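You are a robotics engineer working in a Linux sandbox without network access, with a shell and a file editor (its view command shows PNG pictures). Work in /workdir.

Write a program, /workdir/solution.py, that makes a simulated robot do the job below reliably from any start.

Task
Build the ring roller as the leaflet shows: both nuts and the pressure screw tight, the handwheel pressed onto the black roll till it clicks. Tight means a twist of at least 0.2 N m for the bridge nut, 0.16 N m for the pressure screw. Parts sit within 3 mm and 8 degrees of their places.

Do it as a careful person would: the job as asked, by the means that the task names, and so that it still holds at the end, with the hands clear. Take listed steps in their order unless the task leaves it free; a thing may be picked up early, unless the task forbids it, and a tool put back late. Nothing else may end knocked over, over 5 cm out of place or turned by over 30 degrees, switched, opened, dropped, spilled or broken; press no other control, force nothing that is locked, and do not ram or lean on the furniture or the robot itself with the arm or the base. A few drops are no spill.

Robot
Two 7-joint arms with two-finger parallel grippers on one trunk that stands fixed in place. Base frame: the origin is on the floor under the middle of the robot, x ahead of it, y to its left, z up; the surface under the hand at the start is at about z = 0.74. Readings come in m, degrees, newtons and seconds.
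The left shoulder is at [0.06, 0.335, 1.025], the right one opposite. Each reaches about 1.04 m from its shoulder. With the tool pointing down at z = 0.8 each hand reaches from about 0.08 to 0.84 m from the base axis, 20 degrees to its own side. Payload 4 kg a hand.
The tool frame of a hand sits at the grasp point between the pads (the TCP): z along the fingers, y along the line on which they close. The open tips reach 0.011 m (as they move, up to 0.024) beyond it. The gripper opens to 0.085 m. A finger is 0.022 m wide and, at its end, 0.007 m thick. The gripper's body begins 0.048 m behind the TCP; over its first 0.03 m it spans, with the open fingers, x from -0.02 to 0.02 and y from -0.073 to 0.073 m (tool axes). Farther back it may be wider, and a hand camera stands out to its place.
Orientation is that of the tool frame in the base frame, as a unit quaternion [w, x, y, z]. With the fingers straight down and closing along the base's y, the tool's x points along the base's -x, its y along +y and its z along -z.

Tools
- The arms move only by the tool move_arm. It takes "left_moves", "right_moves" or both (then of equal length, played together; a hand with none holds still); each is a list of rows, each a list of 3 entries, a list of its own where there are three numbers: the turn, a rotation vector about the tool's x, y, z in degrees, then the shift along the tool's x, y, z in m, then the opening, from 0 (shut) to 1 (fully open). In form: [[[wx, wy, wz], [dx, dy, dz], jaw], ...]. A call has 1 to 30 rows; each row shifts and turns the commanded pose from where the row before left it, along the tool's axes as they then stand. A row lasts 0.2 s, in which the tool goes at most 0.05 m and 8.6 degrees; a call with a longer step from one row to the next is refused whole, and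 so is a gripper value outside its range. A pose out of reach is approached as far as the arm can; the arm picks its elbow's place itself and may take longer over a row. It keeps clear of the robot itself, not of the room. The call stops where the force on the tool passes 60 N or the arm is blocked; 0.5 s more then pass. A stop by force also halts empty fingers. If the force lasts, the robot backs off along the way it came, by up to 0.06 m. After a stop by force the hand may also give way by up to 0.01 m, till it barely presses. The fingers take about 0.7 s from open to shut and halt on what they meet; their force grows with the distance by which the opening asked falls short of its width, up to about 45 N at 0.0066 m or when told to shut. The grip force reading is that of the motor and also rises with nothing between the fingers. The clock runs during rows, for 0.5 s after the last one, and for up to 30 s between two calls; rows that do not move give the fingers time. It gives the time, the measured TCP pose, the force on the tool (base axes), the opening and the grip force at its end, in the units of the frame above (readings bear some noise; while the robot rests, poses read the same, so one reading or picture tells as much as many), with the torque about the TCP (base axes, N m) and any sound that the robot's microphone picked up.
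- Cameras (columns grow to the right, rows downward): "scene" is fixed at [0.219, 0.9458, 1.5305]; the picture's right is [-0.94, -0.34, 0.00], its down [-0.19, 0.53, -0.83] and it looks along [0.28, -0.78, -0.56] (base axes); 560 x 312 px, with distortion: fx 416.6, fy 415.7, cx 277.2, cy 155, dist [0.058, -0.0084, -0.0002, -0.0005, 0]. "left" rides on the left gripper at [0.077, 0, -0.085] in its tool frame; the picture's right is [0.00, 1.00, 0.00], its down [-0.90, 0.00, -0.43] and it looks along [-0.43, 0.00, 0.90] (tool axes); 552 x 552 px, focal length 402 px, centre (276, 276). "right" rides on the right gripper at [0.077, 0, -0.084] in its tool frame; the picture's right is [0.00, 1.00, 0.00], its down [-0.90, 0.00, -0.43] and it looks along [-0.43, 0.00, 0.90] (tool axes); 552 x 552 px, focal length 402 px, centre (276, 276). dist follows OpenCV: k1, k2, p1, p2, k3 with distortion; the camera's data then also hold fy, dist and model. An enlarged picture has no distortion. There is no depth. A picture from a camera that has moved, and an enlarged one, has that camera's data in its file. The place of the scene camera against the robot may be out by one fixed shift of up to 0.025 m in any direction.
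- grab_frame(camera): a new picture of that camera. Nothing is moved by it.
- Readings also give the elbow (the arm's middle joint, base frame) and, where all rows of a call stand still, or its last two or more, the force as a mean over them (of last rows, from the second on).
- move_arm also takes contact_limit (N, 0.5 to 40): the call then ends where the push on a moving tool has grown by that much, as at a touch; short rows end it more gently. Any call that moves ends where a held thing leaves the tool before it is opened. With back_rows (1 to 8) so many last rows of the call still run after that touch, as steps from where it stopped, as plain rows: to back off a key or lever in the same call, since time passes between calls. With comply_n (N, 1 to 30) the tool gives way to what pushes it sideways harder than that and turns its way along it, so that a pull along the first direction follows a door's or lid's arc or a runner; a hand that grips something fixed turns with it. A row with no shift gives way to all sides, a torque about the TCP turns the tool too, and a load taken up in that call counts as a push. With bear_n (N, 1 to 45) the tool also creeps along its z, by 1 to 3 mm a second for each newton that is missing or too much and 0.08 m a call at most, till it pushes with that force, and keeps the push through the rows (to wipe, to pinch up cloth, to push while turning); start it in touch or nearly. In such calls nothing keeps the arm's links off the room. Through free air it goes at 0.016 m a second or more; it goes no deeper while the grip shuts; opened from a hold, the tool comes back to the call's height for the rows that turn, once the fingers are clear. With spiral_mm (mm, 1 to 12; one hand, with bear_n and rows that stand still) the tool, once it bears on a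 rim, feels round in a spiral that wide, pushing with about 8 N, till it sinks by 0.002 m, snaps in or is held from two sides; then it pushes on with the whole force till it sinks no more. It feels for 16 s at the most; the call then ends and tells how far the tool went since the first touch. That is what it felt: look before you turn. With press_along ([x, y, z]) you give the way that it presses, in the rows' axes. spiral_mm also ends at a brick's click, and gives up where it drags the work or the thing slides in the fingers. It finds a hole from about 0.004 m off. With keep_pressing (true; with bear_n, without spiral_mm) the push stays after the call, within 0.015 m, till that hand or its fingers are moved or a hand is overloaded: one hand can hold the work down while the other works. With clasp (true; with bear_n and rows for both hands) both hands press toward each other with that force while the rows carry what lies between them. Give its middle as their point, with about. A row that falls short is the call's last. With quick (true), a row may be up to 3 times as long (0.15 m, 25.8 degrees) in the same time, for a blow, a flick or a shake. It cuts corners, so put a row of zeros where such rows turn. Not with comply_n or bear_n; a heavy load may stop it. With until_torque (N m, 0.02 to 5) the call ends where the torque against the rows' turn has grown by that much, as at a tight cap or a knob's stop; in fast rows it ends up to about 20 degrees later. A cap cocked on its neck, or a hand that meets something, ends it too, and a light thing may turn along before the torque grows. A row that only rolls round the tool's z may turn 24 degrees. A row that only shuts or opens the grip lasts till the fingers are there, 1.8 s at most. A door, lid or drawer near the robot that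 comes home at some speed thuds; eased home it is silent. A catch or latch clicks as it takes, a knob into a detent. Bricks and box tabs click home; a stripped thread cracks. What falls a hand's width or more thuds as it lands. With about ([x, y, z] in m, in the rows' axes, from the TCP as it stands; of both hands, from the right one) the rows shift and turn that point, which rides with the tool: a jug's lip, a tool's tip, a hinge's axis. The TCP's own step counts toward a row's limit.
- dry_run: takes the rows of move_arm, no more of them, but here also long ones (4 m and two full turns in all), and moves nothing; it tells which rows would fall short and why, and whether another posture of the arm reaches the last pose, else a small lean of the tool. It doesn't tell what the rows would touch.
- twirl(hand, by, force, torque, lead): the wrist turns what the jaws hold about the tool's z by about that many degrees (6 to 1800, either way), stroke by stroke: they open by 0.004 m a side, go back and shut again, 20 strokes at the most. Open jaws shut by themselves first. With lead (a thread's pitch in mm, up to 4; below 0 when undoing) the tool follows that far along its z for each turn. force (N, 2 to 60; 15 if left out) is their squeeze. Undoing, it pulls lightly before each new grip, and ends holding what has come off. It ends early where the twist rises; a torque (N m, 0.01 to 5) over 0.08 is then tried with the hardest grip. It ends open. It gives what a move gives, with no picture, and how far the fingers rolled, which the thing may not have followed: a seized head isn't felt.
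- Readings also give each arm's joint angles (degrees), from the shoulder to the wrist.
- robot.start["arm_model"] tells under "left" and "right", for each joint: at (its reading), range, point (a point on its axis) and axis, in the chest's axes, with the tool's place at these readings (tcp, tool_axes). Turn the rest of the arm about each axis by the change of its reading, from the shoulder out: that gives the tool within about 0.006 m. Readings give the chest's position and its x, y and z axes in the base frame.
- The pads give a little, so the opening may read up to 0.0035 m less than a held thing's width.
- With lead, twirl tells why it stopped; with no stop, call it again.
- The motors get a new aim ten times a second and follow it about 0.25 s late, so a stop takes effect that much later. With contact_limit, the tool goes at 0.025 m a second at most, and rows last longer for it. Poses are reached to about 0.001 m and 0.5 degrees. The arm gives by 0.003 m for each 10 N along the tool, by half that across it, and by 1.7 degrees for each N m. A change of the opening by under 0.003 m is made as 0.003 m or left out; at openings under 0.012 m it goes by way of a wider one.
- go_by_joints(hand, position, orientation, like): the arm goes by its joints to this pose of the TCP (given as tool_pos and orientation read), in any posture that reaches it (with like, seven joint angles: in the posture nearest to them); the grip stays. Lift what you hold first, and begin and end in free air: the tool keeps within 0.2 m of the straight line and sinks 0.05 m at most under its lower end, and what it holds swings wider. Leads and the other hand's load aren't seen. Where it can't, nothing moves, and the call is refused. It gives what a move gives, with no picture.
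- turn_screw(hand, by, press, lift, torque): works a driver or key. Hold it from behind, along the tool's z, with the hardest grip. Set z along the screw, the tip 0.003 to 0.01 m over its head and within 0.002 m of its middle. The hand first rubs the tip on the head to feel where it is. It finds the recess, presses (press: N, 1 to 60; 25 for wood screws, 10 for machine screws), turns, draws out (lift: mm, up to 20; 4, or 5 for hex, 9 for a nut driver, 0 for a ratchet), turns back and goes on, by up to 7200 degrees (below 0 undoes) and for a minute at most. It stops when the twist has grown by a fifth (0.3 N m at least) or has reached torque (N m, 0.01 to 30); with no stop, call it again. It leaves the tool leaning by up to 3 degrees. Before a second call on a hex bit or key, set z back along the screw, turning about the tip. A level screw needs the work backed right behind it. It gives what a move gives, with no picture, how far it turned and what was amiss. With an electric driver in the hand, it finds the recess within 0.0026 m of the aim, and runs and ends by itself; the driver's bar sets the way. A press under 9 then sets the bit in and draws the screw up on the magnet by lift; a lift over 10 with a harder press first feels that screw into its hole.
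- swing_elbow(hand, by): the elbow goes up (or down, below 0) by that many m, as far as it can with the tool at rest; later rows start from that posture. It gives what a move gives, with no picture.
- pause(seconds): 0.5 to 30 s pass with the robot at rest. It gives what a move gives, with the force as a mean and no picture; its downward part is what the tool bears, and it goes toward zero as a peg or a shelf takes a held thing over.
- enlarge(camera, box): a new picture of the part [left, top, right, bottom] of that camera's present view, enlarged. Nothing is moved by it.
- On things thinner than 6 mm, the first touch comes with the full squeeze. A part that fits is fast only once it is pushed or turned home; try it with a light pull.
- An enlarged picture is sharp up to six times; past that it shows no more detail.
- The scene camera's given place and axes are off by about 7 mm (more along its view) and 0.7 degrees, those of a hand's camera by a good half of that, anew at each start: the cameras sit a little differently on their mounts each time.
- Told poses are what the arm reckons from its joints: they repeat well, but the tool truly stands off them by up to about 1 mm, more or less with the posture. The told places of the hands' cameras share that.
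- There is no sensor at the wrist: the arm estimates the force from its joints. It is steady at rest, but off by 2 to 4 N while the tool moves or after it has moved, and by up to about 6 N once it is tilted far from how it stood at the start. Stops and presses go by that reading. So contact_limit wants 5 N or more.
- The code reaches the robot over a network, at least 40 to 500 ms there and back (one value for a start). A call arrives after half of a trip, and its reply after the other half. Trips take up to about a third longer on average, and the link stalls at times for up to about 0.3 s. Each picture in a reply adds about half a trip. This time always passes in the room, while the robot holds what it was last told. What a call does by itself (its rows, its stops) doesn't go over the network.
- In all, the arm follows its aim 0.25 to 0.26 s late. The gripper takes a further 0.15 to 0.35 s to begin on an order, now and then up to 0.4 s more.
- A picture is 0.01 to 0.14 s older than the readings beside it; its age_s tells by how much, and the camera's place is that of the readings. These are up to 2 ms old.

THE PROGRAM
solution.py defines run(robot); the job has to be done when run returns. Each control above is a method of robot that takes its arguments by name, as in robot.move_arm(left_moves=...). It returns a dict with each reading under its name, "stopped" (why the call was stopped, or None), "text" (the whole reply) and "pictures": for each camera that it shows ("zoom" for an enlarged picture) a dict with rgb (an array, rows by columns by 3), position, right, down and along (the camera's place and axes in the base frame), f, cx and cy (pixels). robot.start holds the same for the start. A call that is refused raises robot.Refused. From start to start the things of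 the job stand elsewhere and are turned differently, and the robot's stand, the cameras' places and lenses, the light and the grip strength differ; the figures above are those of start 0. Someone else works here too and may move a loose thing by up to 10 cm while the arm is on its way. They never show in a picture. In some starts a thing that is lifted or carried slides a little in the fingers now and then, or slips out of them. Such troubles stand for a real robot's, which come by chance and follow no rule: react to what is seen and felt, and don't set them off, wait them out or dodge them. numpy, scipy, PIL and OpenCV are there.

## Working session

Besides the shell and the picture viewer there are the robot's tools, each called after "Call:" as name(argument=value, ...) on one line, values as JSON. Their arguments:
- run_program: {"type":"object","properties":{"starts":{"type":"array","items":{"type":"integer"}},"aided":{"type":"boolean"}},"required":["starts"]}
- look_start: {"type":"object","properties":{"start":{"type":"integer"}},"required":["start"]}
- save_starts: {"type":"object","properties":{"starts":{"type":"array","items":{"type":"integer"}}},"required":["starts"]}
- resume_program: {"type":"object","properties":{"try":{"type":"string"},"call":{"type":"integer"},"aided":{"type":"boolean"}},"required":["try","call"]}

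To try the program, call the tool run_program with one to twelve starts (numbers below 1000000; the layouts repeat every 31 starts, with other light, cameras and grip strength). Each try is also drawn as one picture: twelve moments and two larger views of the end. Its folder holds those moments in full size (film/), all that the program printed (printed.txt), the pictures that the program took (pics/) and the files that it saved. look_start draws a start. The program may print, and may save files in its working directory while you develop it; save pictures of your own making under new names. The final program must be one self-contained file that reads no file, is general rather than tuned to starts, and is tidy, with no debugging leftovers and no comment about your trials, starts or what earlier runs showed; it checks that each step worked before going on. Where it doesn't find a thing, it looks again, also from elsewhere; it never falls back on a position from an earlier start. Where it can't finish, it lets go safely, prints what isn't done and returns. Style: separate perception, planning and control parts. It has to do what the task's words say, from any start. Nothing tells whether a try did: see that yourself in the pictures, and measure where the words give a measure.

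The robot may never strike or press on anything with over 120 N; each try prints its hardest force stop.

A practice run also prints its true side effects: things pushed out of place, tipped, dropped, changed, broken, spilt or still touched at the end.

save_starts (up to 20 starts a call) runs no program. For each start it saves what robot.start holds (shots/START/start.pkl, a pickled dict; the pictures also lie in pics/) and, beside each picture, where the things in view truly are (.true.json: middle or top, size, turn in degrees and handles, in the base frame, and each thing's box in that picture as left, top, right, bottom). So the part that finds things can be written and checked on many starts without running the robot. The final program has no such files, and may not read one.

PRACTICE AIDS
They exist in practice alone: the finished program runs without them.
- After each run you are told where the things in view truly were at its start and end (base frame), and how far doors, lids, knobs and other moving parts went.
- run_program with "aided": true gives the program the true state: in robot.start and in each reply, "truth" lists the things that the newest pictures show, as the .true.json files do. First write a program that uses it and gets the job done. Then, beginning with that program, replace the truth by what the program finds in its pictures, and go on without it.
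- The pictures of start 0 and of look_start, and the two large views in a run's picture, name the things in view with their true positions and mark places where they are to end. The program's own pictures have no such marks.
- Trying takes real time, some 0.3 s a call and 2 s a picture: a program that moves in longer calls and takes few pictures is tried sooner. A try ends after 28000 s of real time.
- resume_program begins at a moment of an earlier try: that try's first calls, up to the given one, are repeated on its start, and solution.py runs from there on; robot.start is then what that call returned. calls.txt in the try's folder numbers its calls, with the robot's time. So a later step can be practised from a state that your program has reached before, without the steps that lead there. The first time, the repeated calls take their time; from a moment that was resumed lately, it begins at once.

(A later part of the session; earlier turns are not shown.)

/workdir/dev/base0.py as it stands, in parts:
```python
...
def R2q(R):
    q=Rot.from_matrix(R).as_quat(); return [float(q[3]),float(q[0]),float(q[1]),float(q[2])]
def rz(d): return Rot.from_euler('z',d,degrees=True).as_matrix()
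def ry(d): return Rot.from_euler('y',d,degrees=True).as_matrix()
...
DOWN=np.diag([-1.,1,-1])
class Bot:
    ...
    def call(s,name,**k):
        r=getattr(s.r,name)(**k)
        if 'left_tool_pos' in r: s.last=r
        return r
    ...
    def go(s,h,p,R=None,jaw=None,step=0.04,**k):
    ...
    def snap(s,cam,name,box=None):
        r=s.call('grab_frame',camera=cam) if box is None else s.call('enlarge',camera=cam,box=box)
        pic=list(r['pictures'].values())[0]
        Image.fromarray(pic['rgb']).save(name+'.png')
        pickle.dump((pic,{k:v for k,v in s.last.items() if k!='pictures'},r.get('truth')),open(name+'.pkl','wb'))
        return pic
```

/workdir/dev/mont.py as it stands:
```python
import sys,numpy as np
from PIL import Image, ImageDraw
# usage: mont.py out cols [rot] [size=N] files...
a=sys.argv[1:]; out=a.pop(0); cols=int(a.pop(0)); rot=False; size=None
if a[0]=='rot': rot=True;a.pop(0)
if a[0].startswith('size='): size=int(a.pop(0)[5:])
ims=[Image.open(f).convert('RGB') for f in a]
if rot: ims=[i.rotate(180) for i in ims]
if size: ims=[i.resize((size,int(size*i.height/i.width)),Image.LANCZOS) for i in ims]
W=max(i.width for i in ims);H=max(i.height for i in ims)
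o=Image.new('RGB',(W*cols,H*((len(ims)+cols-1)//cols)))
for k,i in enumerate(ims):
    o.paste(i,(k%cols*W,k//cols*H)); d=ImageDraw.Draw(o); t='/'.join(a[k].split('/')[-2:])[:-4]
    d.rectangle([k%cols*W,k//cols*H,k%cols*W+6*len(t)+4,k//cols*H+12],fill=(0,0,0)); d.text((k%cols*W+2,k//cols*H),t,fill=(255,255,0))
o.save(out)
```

View /workdir/dev/m1.png

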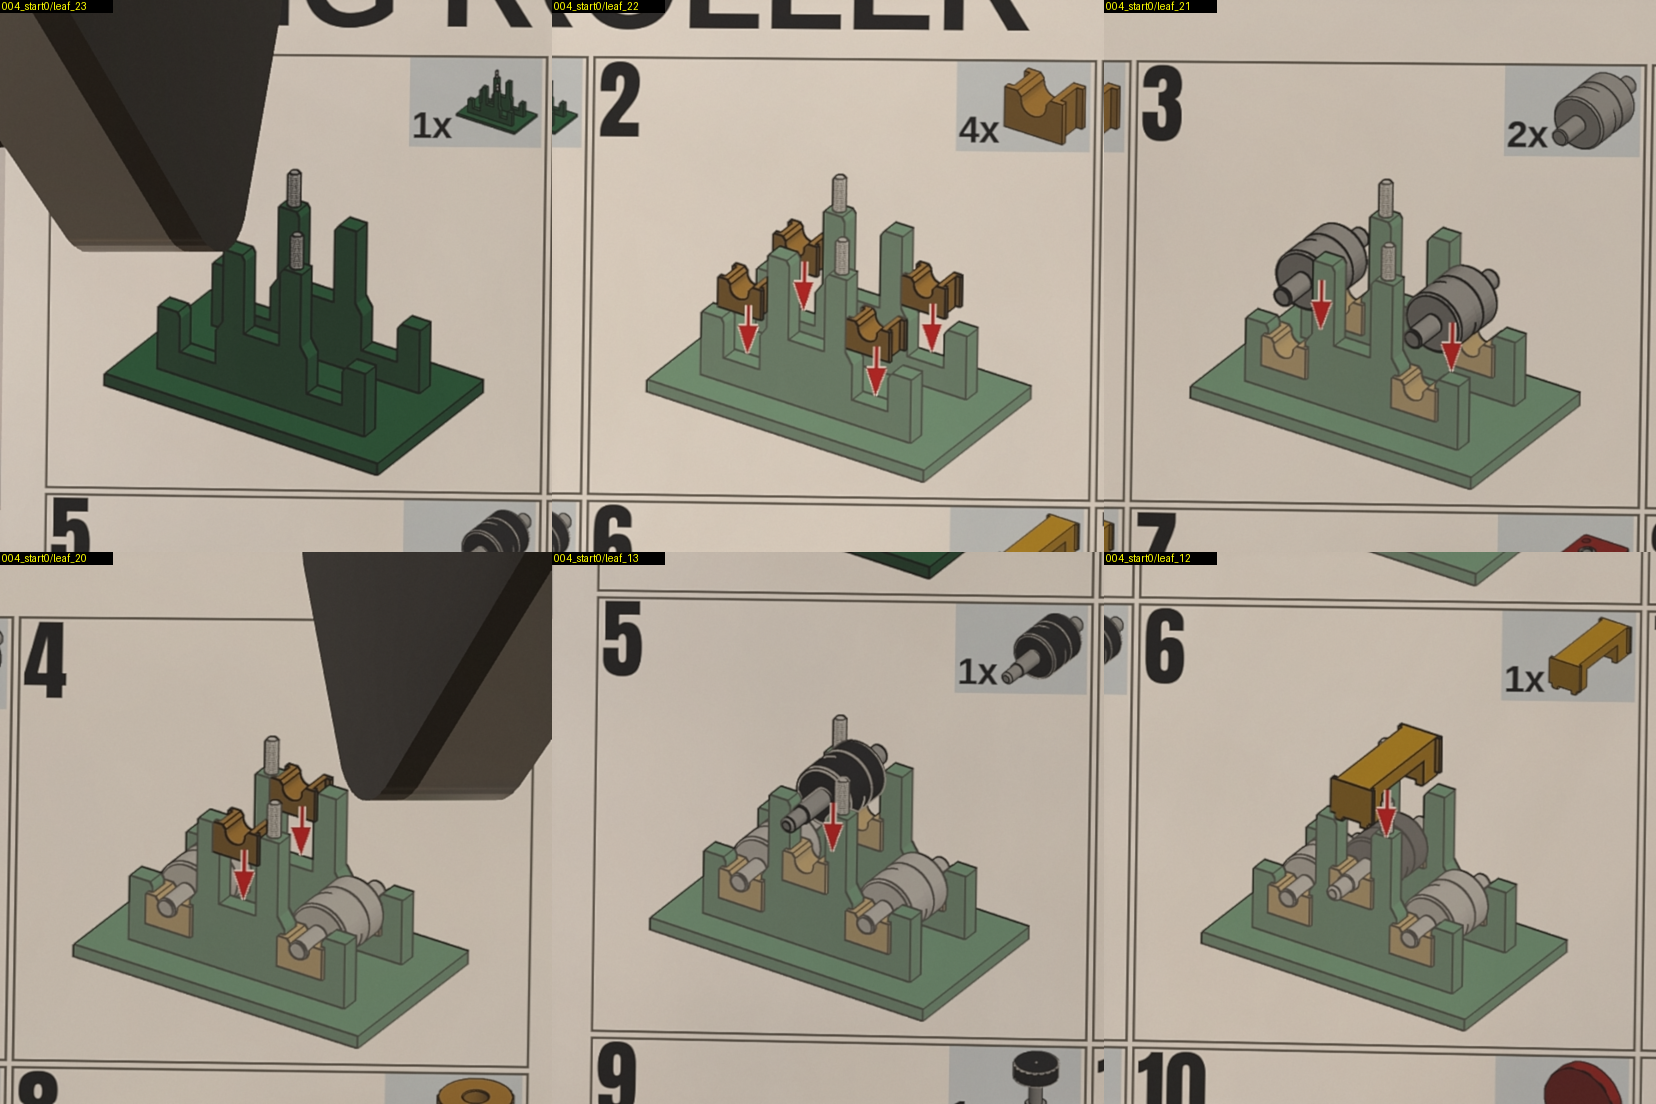

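View /workdir/dev/m2.png

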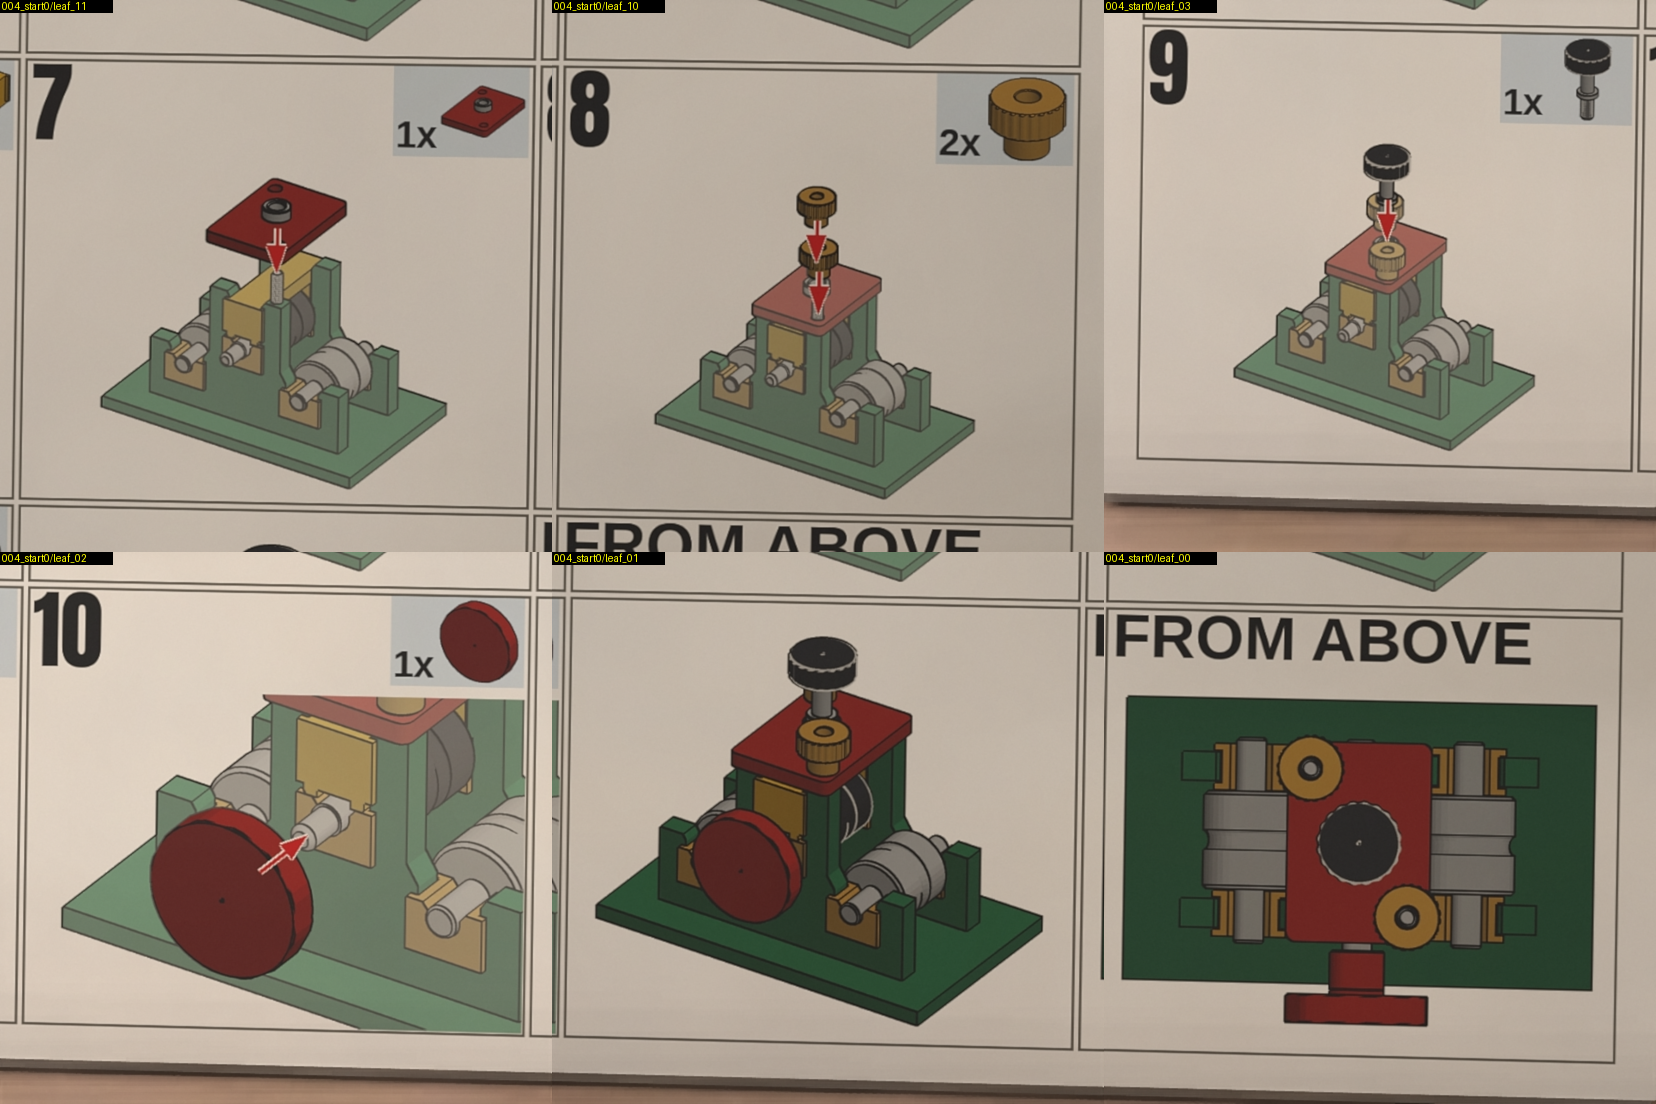

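```bash
cd /workdir
cat >> dev/base0.py <<'E'
CAMP=np.array([0.077,0,-0.085]); CAMA=np.array([-0.431,0,0.902])
def view(b,h,target,R,dist,name,half=None,full=True):
    target=np.array(target,float)
    p=target-R@(CAMP+CAMA*dist)
    b.go(h,p,R)
    if full: b.snap(h,name+'_f')
    if half:
        w=max(46,half*402/dist)
        b.snap(h,name,[int(276-w),int(276-w),int(276+w),int(276+w)])
E
cat dev/base0.py > solution.py; cat >> solution.py <<'E'
def run(robot):
    b=Bot(robot)
    F=[0.6,-0.157,0.80]
    b.go('left',[0.45,0.35,1.05])
    view(b,'right',F,ry(25)@DOWN,0.28,'fr_top',0.1)
    view(b,'right',F,ry(-30)@DOWN,0.26,'fr_front',0.1)
    b.snap('right','fr_front_a',[100,140,280,320]);b.snap('right','fr_front_b',[270,140,450,320]);b.snap('right','fr_front_c',[200,270,350,420])
    view(b,'right',F,rz(45)@ry(-20)@DOWN,0.26,'fr_45',0.1)
    view(b,'right',F,rz(90)@ry(-25)@DOWN,0.28,'fr_90',0.1)
    view(b,'right',[0.6,-0.45,0.77],DOWN,0.35,'rside')
    view(b,'right',[0.6,-0.65,0.77],DOWN,0.35,'rside2')
    view(b,'right',[0.65,-0.512,0.774],ry(25)@DOWN,0.2,'drv_top',0.06,False)
    view(b,'right',[0.659,-0.352,0.774],ry(25)@DOWN,0.2,'idl_top',0.06,False)
    view(b,'right',[0.51,-0.527,0.779],ry(25)@DOWN,0.2,'whl_top',0.05,False)
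    view(b,'right',[0.504,-0.351,0.77],DOWN,0.2,'stand',0.04,False)
    view(b,'right',[0.65,-0.512,0.774],rz(70)@ry(-20)@DOWN,0.2,'drv_side',0.06,False)
    view(b,'right',[0.51,-0.527,0.779],rz(130)@ry(-20)@DOWN,0.22,'whl_back',0.05,False)
    view(b,'right',[0.51,-0.527,0.779],rz(30)@ry(-20)@DOWN,0.22,'whl_front',0.05,False)
    b.go('right',[0.45,-0.4,1.05],DOWN)
    for nm,T,hf in [('blk',[0.687,0.132,0.76],0.024),('blk2',[0.531,0.065,0.76],0.024),('nut',[0.526,0.195,0.761],0.024),('plate',[0.434,0.167,0.758],0.055),('yoke',[0.406,0.027,0.76],0.05)]:
        view(b,'left',T,ry(25)@DOWN,0.2,nm+'_top',hf,False)
        view(b,'left',T,rz(-20)@ry(-30)@DOWN,0.2,nm+'_a',hf,False)
        view(b,'left',T,rz(-80)@ry(-30)@DOWN,0.2,nm+'_b',hf,False)
    view(b,'left',[0.764, 0.094, 0.749],ry(10)@DOWN,0.2,'blk3_top',0.024,False)
E
```

```text
(no output)
```

Call:
run_program(starts=[0], aided=true)

```text
start 0: the program ran to its end; ended at 116 s after 67 calls; force stops 0; side effects: none; picture: runs/005_start0/film.png
truly, at the start (base frame, m): bearing block middle [0.701, -0.031, 0.76], turned 165.0 degrees; bearing block middle [0.482, 0.045, 0.76], turned 115.0 degrees; bearing block middle [0.764, 0.094, 0.749], turned 109.0 degrees; bearing block middle [0.618, 0.092, 0.76], turned 11.0 degrees; bearing block middle [0.687, 0.132, 0.76], turned -90.0 degrees; bearing block middle [0.531, 0.065, 0.76], turned 121.0 degrees; idler roll middle [0.659, -0.352, 0.774], turned -90.0 degrees; idler roll middle [0.659, -0.432, 0.774], turned -90.0 degrees; drive roll middle [0.65, -0.512, 0.774], turned -90.0 degrees; pressure yoke middle [0.406, 0.027, 0.76], turned -112.0 degrees; bridge plate middle [0.434, 0.167, 0.758], turned 93.0 degrees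; bridge nut middle [0.575, 0.262, 0.761], turned 17.0 degrees; bridge nut middle [0.526, 0.195, 0.761], turned -27.0 degrees; handwheel middle [0.51, -0.527, 0.779], turned -90.0 degrees; screw stand middle [0.504, -0.351, 0.763], turned -90.0 degrees; roller frame middle [0.6, -0.157, 0.813], turned -90.0 degrees
truly, at the end (base frame, m): bearing block middle [0.701, -0.031, 0.76], turned 165.0 degrees; bearing block middle [0.482, 0.045, 0.76], turned 115.0 degrees; bearing block middle [0.764, 0.094, 0.749], turned 109.0 degrees; bearing block middle [0.618, 0.092, 0.76], turned 11.0 degrees; bearing block middle [0.687, 0.132, 0.76], turned -90.0 degrees; bearing block middle [0.531, 0.065, 0.76], turned 121.0 degrees; idler roll middle [0.659, -0.352, 0.774], turned -90.0 degrees; idler roll middle [0.659, -0.432, 0.774], turned -90.0 degrees; drive roll middle [0.65, -0.512, 0.774], turned -90.0 degrees; pressure yoke middle [0.406, 0.027, 0.76], turned -112.0 degrees; bridge plate middle [0.434, 0.167, 0.758], turned 93.0 degrees; bridge nut middle [0.575, 0.262, 0.761], turned 17.0 degrees; bridge nut middle [0.526, 0.195, 0.761], turned -27.0 degrees; pressure screw middle [0.729, -0.5, 0.758], turned -3.0 degrees; handwheel middle [0.51, -0.527, 0.779], turned -90.0 degrees; roller frame middle [0.6, -0.157, 0.813], turned -90.0 degrees
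0.2, -1.6] t 34.0 []
go right [ 0.4948 -0.351   0.8654] err [ 1.9 -1.8 -1. ] [ 0.1146 -0.1146  0.1146] F [-0.7, 0.2, -1.6] t 37.4 []
go right [ 0.6359 -0.5508  0.8605] err [-70.5835  99.1848   1.4999] [ 6.0098 -8.7798 34.866 ] F [0.0, 0.4, -1.2] t 40.8 []
go right [ 0.5457 -0.5695  0.8795] err [ 18.5969 118.2492 -17.6039] [10.7892 -5.0288 94.6798] F [-0.4, -0.4, -1.0] t 43.4 []
go right [ 0.4619 -0.5548  0.8795] err [28.0026 29.972  -5.1039] [ 0.569  -2.9089 -0.8859] F [0.9, 2.8, -0.2] t 45.7 []
go right [ 0.45 -0.4   1.05] err [ 0.4  0.3 -0.8] [-0.1146  0.      0.1146] F [-0.4, 0.5, -0.1] t 49.3 []
go left [0.719  0.132  0.8503] err [-61.0798  48.9     44.4501] [-0.1367  5.661  -0.0871] F [-1.9, 0.0, -1.2] t 52.8 []
go left [0.6347 0.151  0.838 ] err [-0.5897  0.6606  0.7812] [ 0.4085 -0.0518  0.261 ] F [-1.4, -1.7, -3.3] t 56.5 []
go left [0.6773 0.1868 0.838 ] err [-17.9335 -15.5217  -0.1188] [  0.0098   0.0063 -25.279 ] F [-1.7, -0.6, -2.4] t 60.5 []
go left [0.563  0.065  0.8503] err [ 0.8202  1.     -0.7499] [-0.0496  0.0419 -0.2238] F [-0.9, -1.8, -1.1] t 64.9 []
go left [0.4787 0.084  0.838 ] err [-0.0897  0.1606  0.7812] [0.1008 0.1149 0.1682] F [-0.7, -0.8, -0.9] t 68.4 []
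go left [0.5213 0.1198 0.838 ] err [ 0.4665 -0.3217 -0.1188] [-0.0583  0.2972 -0.1661] F [-1.6, -2.7, -0.8] t 73.8 []
go left [0.558  0.195  0.8513] err [-0.4798 -0.2     0.0501] [ 0.     -0.2937  0.    ] F [-1.0, -0.9, -1.3] t 77.9 []
go left [0.4737 0.214  0.839 ] err [-0.1897  0.6606 -0.7188] [-0.1557 -0.0647  0.1202] F [-1.1, 0.1, 0.0] t 82.1 []
go left [0.5163 0.2498 0.839 ] err [ 0.2665 -0.3217 -0.1188] [-0.1648  0.1362  0.2203] F [-0.7, -4.1, -1.0] t 85.5 []
go left [0.466  0.167  0.8483] err [ 0.2202 -0.6     1.0501] [-0.1367  0.0419 -0.0871] F [0.7, -0.2, -0.6] t 89.6 []
go left [0.3817 0.186  0.836 ] err [ 8.1103 -1.2394  0.5812] [-0.4531 -5.634  -1.9731] F [0.2, 0.2, -1.3] t 93.2 []
go left [0.4243 0.2218 0.836 ] err [-0.1335 -1.9217  0.5812] [-0.2197  0.1048 -0.199 ] F [-2.7, 0.3, -0.8] t 97.3 []
go left [0.438  0.027  0.8503] err [-0.1798  0.4    -0.2499] [-0.1742 -0.07    0.2734] F [0.6, -0.2, -0.6] t 101.9 []
go left [0.3537 0.046  0.838 ] err [-0.7897 -0.2394  0.4812] [ 0.3076 -0.034  -0.2335] F [-0.9, -0.2, -1.2] t 106.6 []
go left [0.3963 0.0818 0.838 ] err [ 0.4665 -0.2217  0.4812] [-0.1495  0.2009  0.4477] F [-1.7, -2.6, -2.1] t 109.9 []
go left [0.7715 0.094  0.8445] err [-52.0058  -0.1     -2.0482] [ 3.8858  4.8013 10.1516] F [-0.8, -1.6, -2.8] t 114.9 []
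```

```bash
cd /workdir; R=runs/005_start0; head -12 $R/printed.txt; python3 dev/mont.py dev/m1.png 3 rot $R/fr_top.png $R/fr_front.png $R/fr_45.png $R/fr_front_a.png $R/fr_front_b.png $R/fr_90.png;  python3 dev/mont.py dev/m2.png 3 rot $R/rside_f.png $R/drv_top.png $R/idl_top.png $R/whl_top.png $R/stand.png $R/whl_front.png
```

```text
go left [0.45 0.35 1.05] err [0.  0.9 0.3] [0.2292 0.1146 0.0002] F [0.4, -1.7, -1.4] t 1.9 []
go right [ 0.6312 -0.157   0.9703] err [-25.9264 -19.4     10.2791] [-0.1119  3.9085  0.0248] F [1.3, -0.5, -1.1] t 5.2 []
go right [ 0.4949 -0.157   0.912 ] err [-0.5771 -0.4     0.0419] [ 0.     -0.2036  0.    ] F [-1.2, 3.0, 0.2] t 9.6 []
go right [ 0.5405 -0.2165  0.9285] err [ 0.3567 -0.5433  0.7884] [-0.1213  0.1381 -0.005 ] F [1.5, 2.4, 2.0] t 15.7 []
go right [ 0.6    -0.2674  0.9334] err [-38.      32.6014  -2.701 ] [ 3.2134 -0.8385 28.7621] F [1.8, 1.0, -0.4] t 19.5 []
go right [ 0.5262 -0.45    1.0007] err [ 1.65 -0.9  -0.1 ] [-0.3438 -0.3438  0.    ] F [0.0, 1.7, 0.0] t 23.6 []
go right [ 0.5262 -0.65    1.0007] err [-0.25  0.    1.4 ] [ 0.      0.     -0.1146] F [-0.2, 1.8, -0.9] t 26.6 []
go right [ 0.682  -0.512   0.8643] err [-90.4798 -76.2     77.4501] [ 0.4359 14.5592  0.374 ] F [0.1, -1.3, -2.0] t 29.0 []
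go right [ 0.691  -0.352   0.8643] err [-37.9798 -82.7     26.7501] [0.2734 5.661  0.1742] F [0.8, 1.3, 1.7] t 31.6 []
go right [ 0.542  -0.527   0.8693] err [-0.3798 -1.      0.3501] [ 0.0623  0.0419 -0.2486] F [-1.2, -0.2, -1.6] t 34.0 []
go right [ 0.4948 -0.351   0.8654] err [ 1.9 -1.8 -1. ] [ 0.1146 -0.1146  0.1146] F [-0.7, 0.2, -1.6] t 37.4 []
go right [ 0.6359 -0.5508  0.8605] err [-70.5835  99.1848   1.4999] [ 6.0098 -8.7798 34.866 ] F [0.0, 0.4, -1.2] t 40.8 []
```

View /workdir/dev/m1.png

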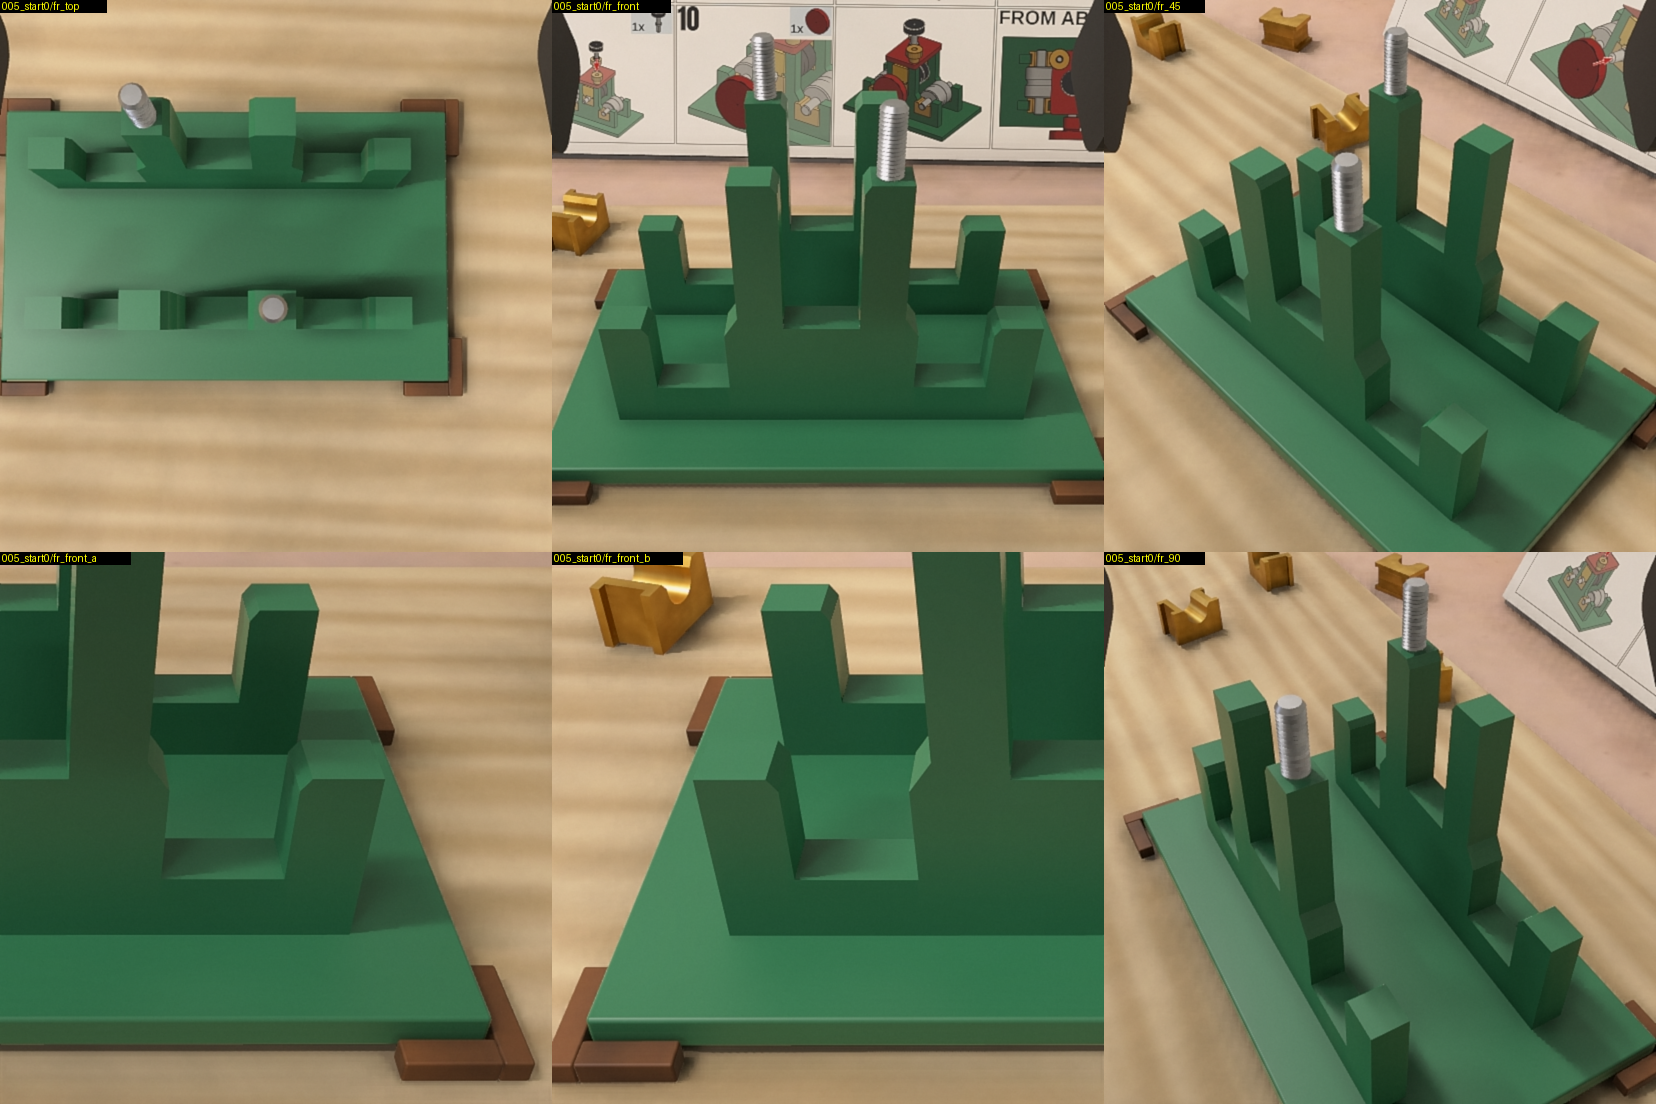

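View /workdir/dev/m2.png

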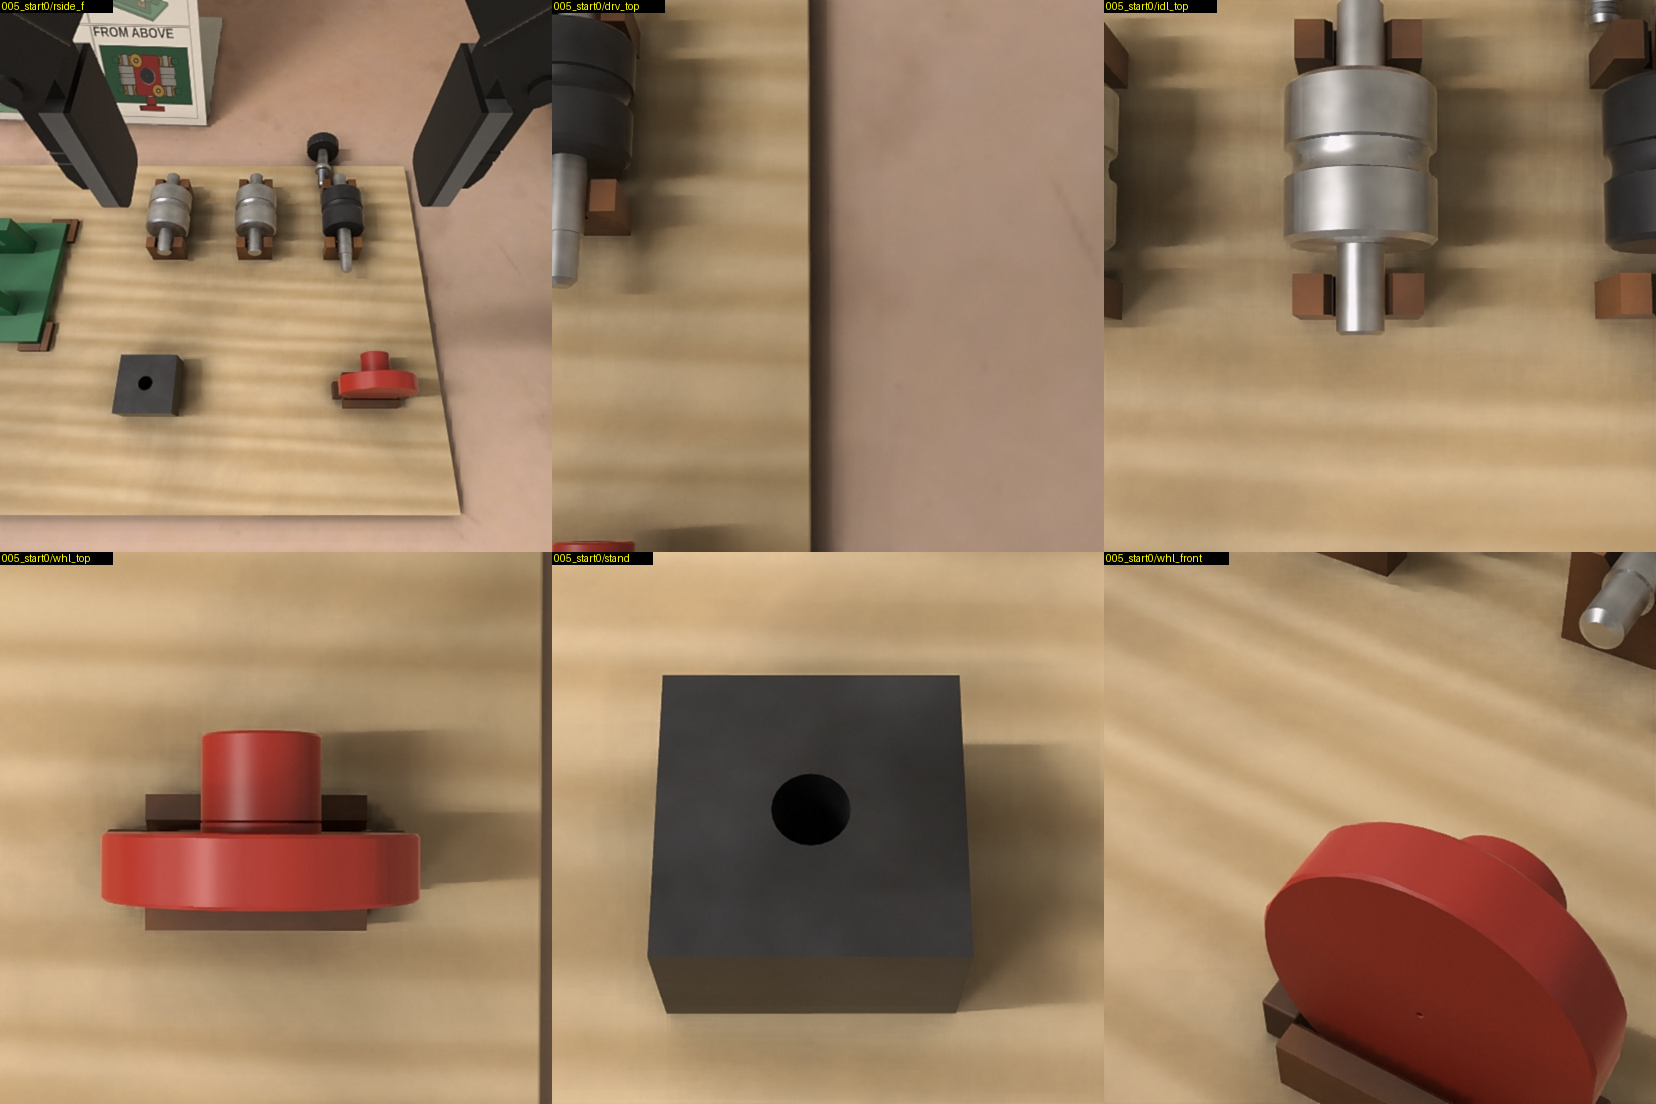

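```bash
cd /workdir; R=runs/005_start0; python3 dev/mont.py dev/m1.png 3 rot $R/blk2_top.png $R/blk2_a.png $R/blk2_b.png $R/blk_a.png $R/nut_a.png $R/nut_top.png;  python3 dev/mont.py dev/m2.png 3 rot $R/plate_top.png $R/plate_a.png $R/plate_b.png $R/yoke_top.png $R/yoke_a.png $R/yoke_b.png
```

```text
(no output)
```

View /workdir/dev/m1.png

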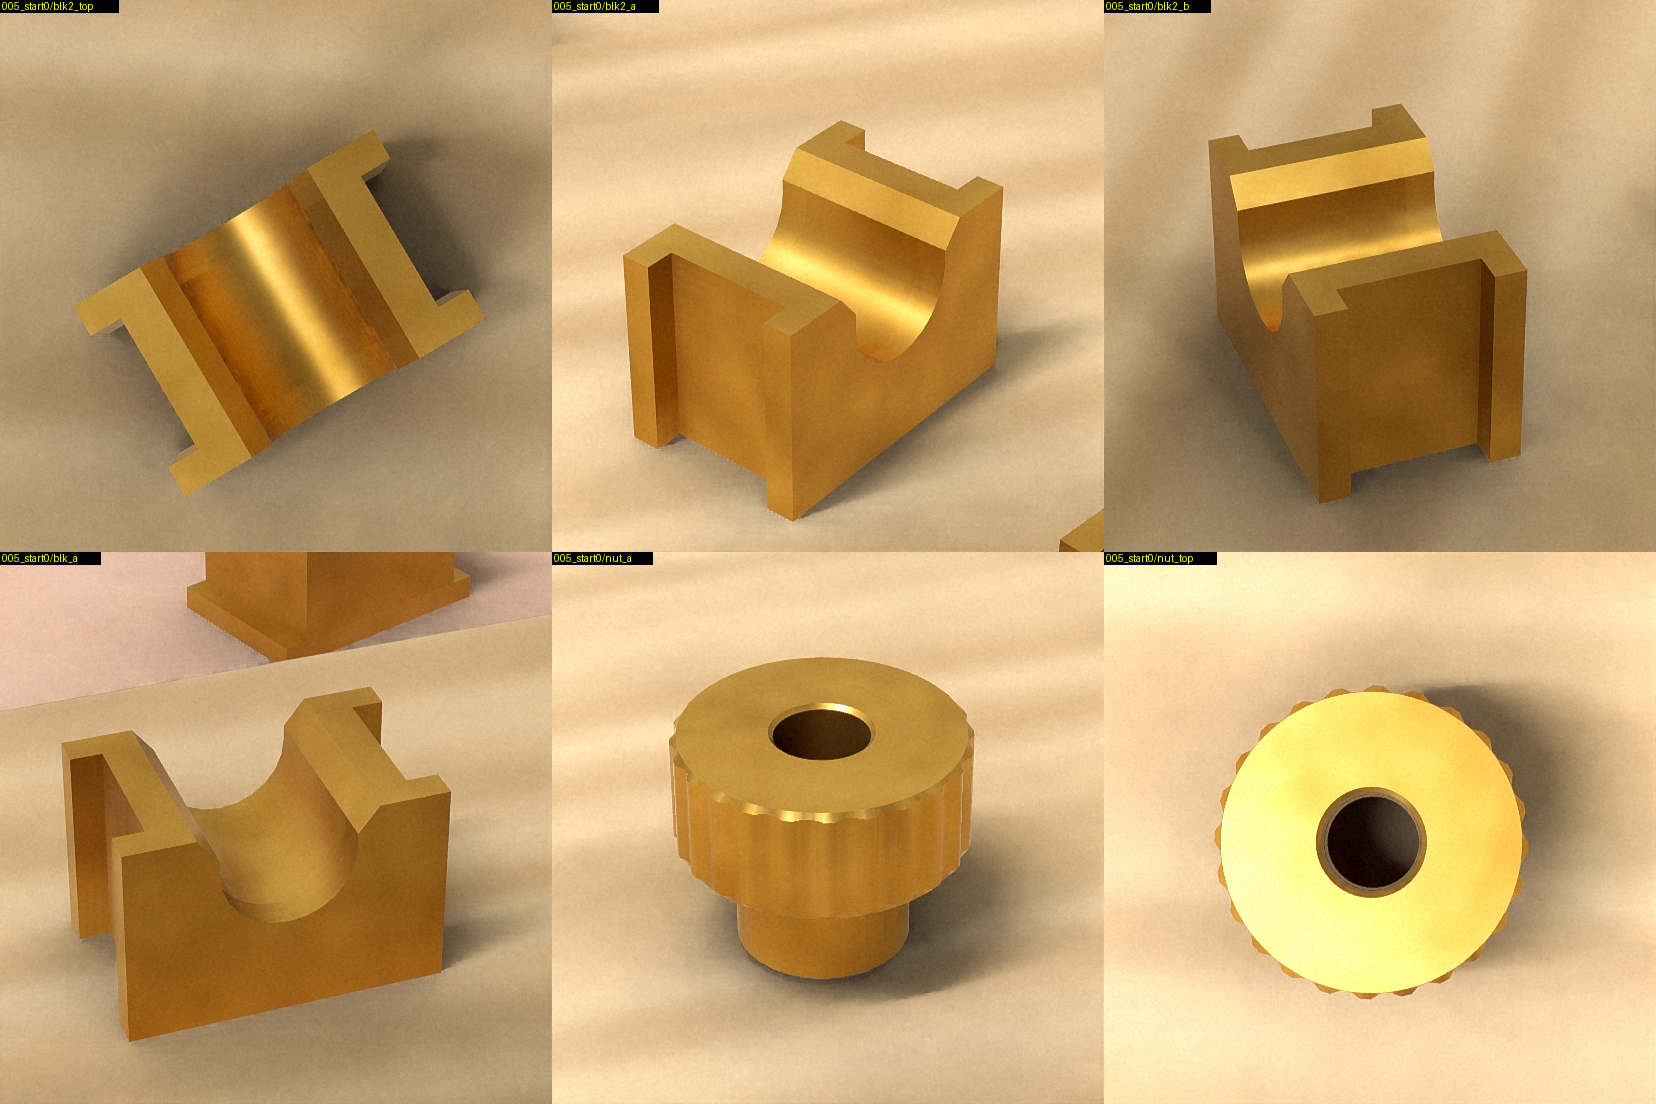

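View /workdir/dev/m2.png

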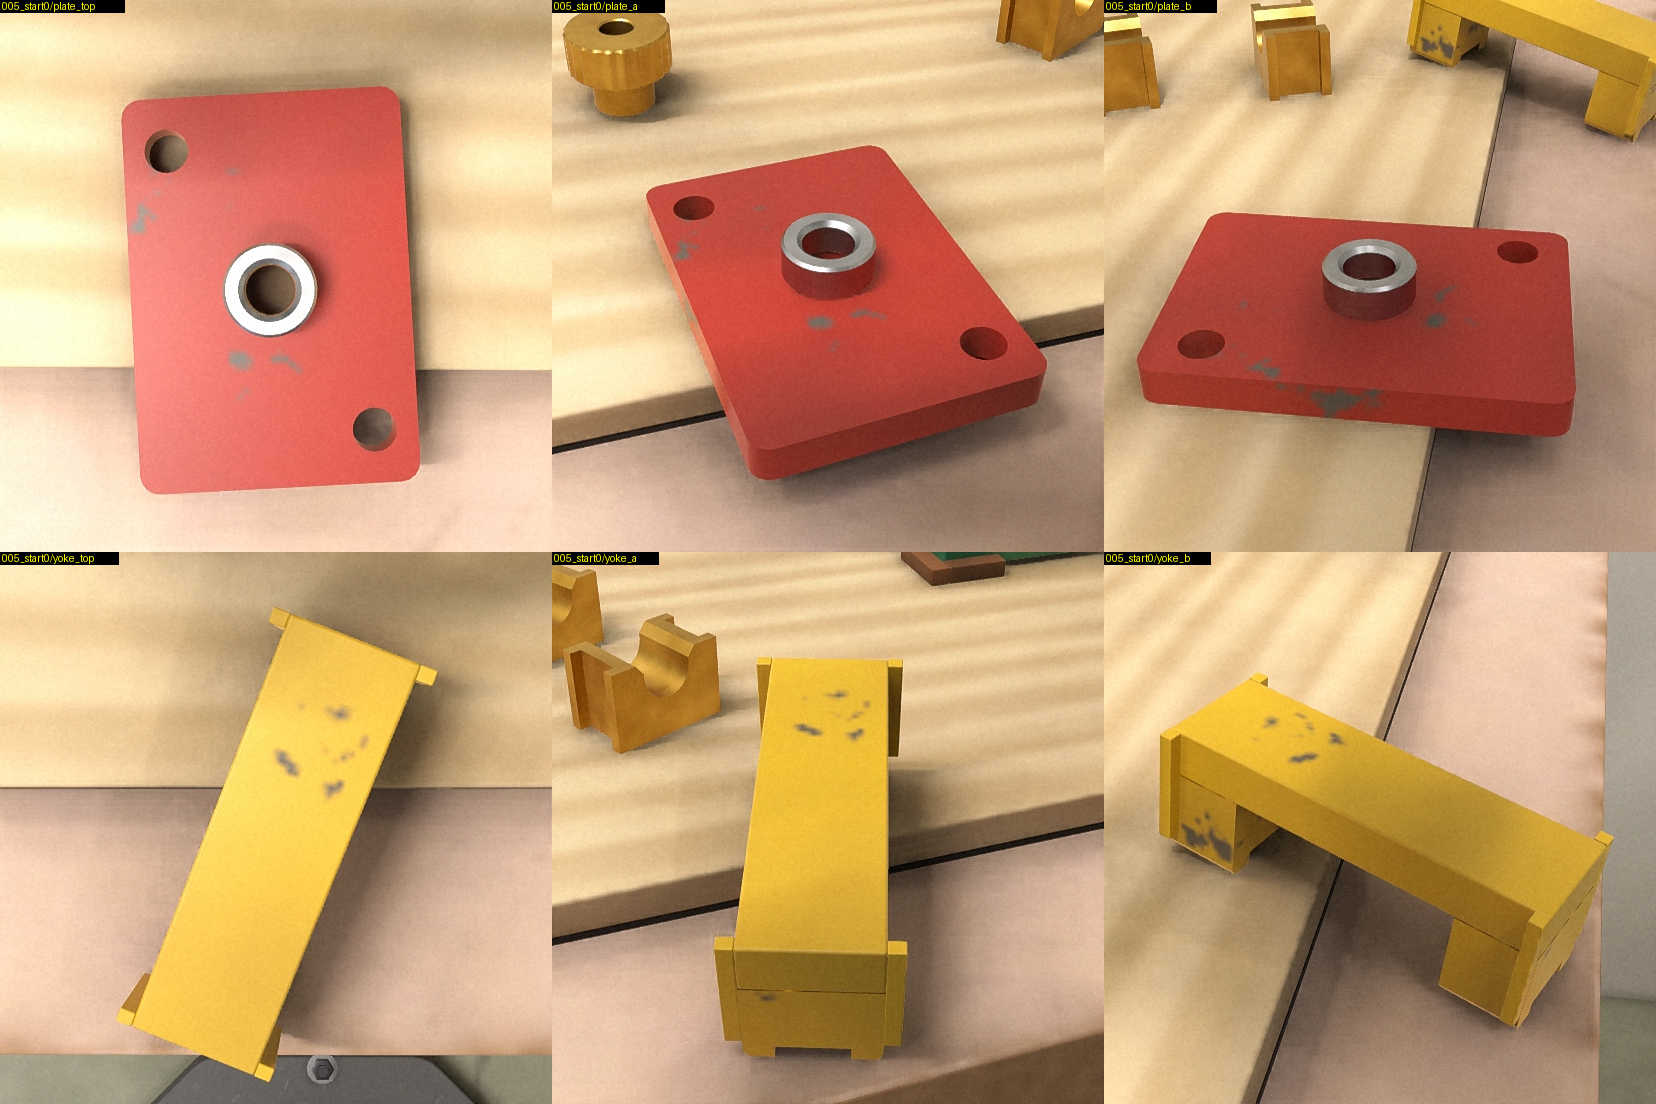

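```bash
cd /workdir; cat dev/base0.py > solution.py; cat >> solution.py <<'E'
def short(r,h): return {k[len(h)+1:]:v for k,v in r.items() if k.startswith(h)}
def run(robot):
    b=Bot(robot)
    h='right'
    for rows in ([[[0,0,0],[-0.5,0,0.1],1]],[[[0,0,-120],[0,0,0.1],1]],[[[0,0,120],[0,0,0.1],1],[[0,0,120],[0,0,0.0],1]],[[[0,60,0],[0,0,0],1],[[0,0,0],[0.1,0,0],1]],[[[0,0,0],[0,0.5,0],1]]):
        r=robot.dry_run(right_moves=rows); print('DRY',rows,{k:v for k,v in r.items() if k not in('truth',)})
    b.go(h,[0.55,-0.3,0.95],DOWN)
    for d in [0,0,0.0002,0.0002,0.0002,0.0005,0.0005,-0.0005,-0.0005,-0.001,0.003,-0.003,0.03,-0.03,0]:
        r=b.call('move_arm',right_moves=[[[0,0,0],[d,0,0],1]]); print(d,r['t'],r['right_tool_pos'],r['right_orientation'],r['right_contact_force'],r['right_joint angles'])
    r=b.call('pause',seconds=2); print(r['t'],r['right_tool_pos'],r['right_orientation'],r['right_contact_force'])
    # parts
    S=[0.729,-0.5,0.758]
    view(b,h,S,ry(-10)@DOWN,0.2,'scr_a',0.04,False)
    view(b,h,[0.65,-0.512,0.774],ry(0)@DOWN,0.2,'drv_a',0.06,False)
    view(b,h,[0.61,-0.512,0.774],ry(-35)@DOWN,0.2,'drv_b',0.03,False)
    view(b,h,S,rz(-60)@ry(-5)@DOWN,0.2,'scr_b',0.04,False)
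    view(b,h,[0.65,-0.512,0.774],rz(-70)@ry(-10)@DOWN,0.2,'drv_c',0.06,False)
    view(b,h,[0.659,-0.352,0.774],rz(-70)@ry(-5)@DOWN,0.25,'idl_c',0.05,False)
    view(b,h,[0.51,-0.527,0.779],rz(-90)@ry(-20)@DOWN,0.22,'whl_side',0.04,False)
    view(b,h,[0.51,-0.527,0.779],rz(-150)@ry(-20)@DOWN,0.22,'whl_back',0.04,False)
    b.go(h,[0.45,-0.4,1.05],rz(-75)@DOWN)
    b.go(h,[0.45,-0.4,1.05],DOWN)
    # look at the left gripper
    G=np.array([0.5,0.05,1.0])
    b.go('left',G,DOWN)
    Rv=rz(90)@ry(-60)@DOWN
    r=b.call('go_by_joints',hand=h,position=list(G+[0,0,0.07]-Rv@(CAMP+CAMA*0.36)),orientation=R2q(Rv)); print(r['text'])
    for yaw in (0,-45,-90,-135,-180):
        b.go('left',G,rz(yaw)@DOWN)
        b.snap(h,f'grip{-yaw}',[136,136,416,416])
        if yaw in(0,-90):
            for j in (0.22,):
                r=b.call('move_arm',left_moves=[[[0,0,0],[0,0,0],j]]);print(short(r,'left'))
                b.snap(h,f'grip{-yaw}_c',[136,136,416,416])
            b.snap(h,f'grip{-yaw}_full')
            b.call('move_arm',left_moves=[[[0,0,0],[0,0,0],1]])
    for j in (0.75,0.5,0.25,0.1,0,0.3,1):
        r=b.call('move_arm',left_moves=[[[0,0,0],[0,0,0],j]]);print(j,r['t'],short(r,'left'))
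        b.snap('left',f'own{int(j*100)}')
E
```

```text
(no output)
```

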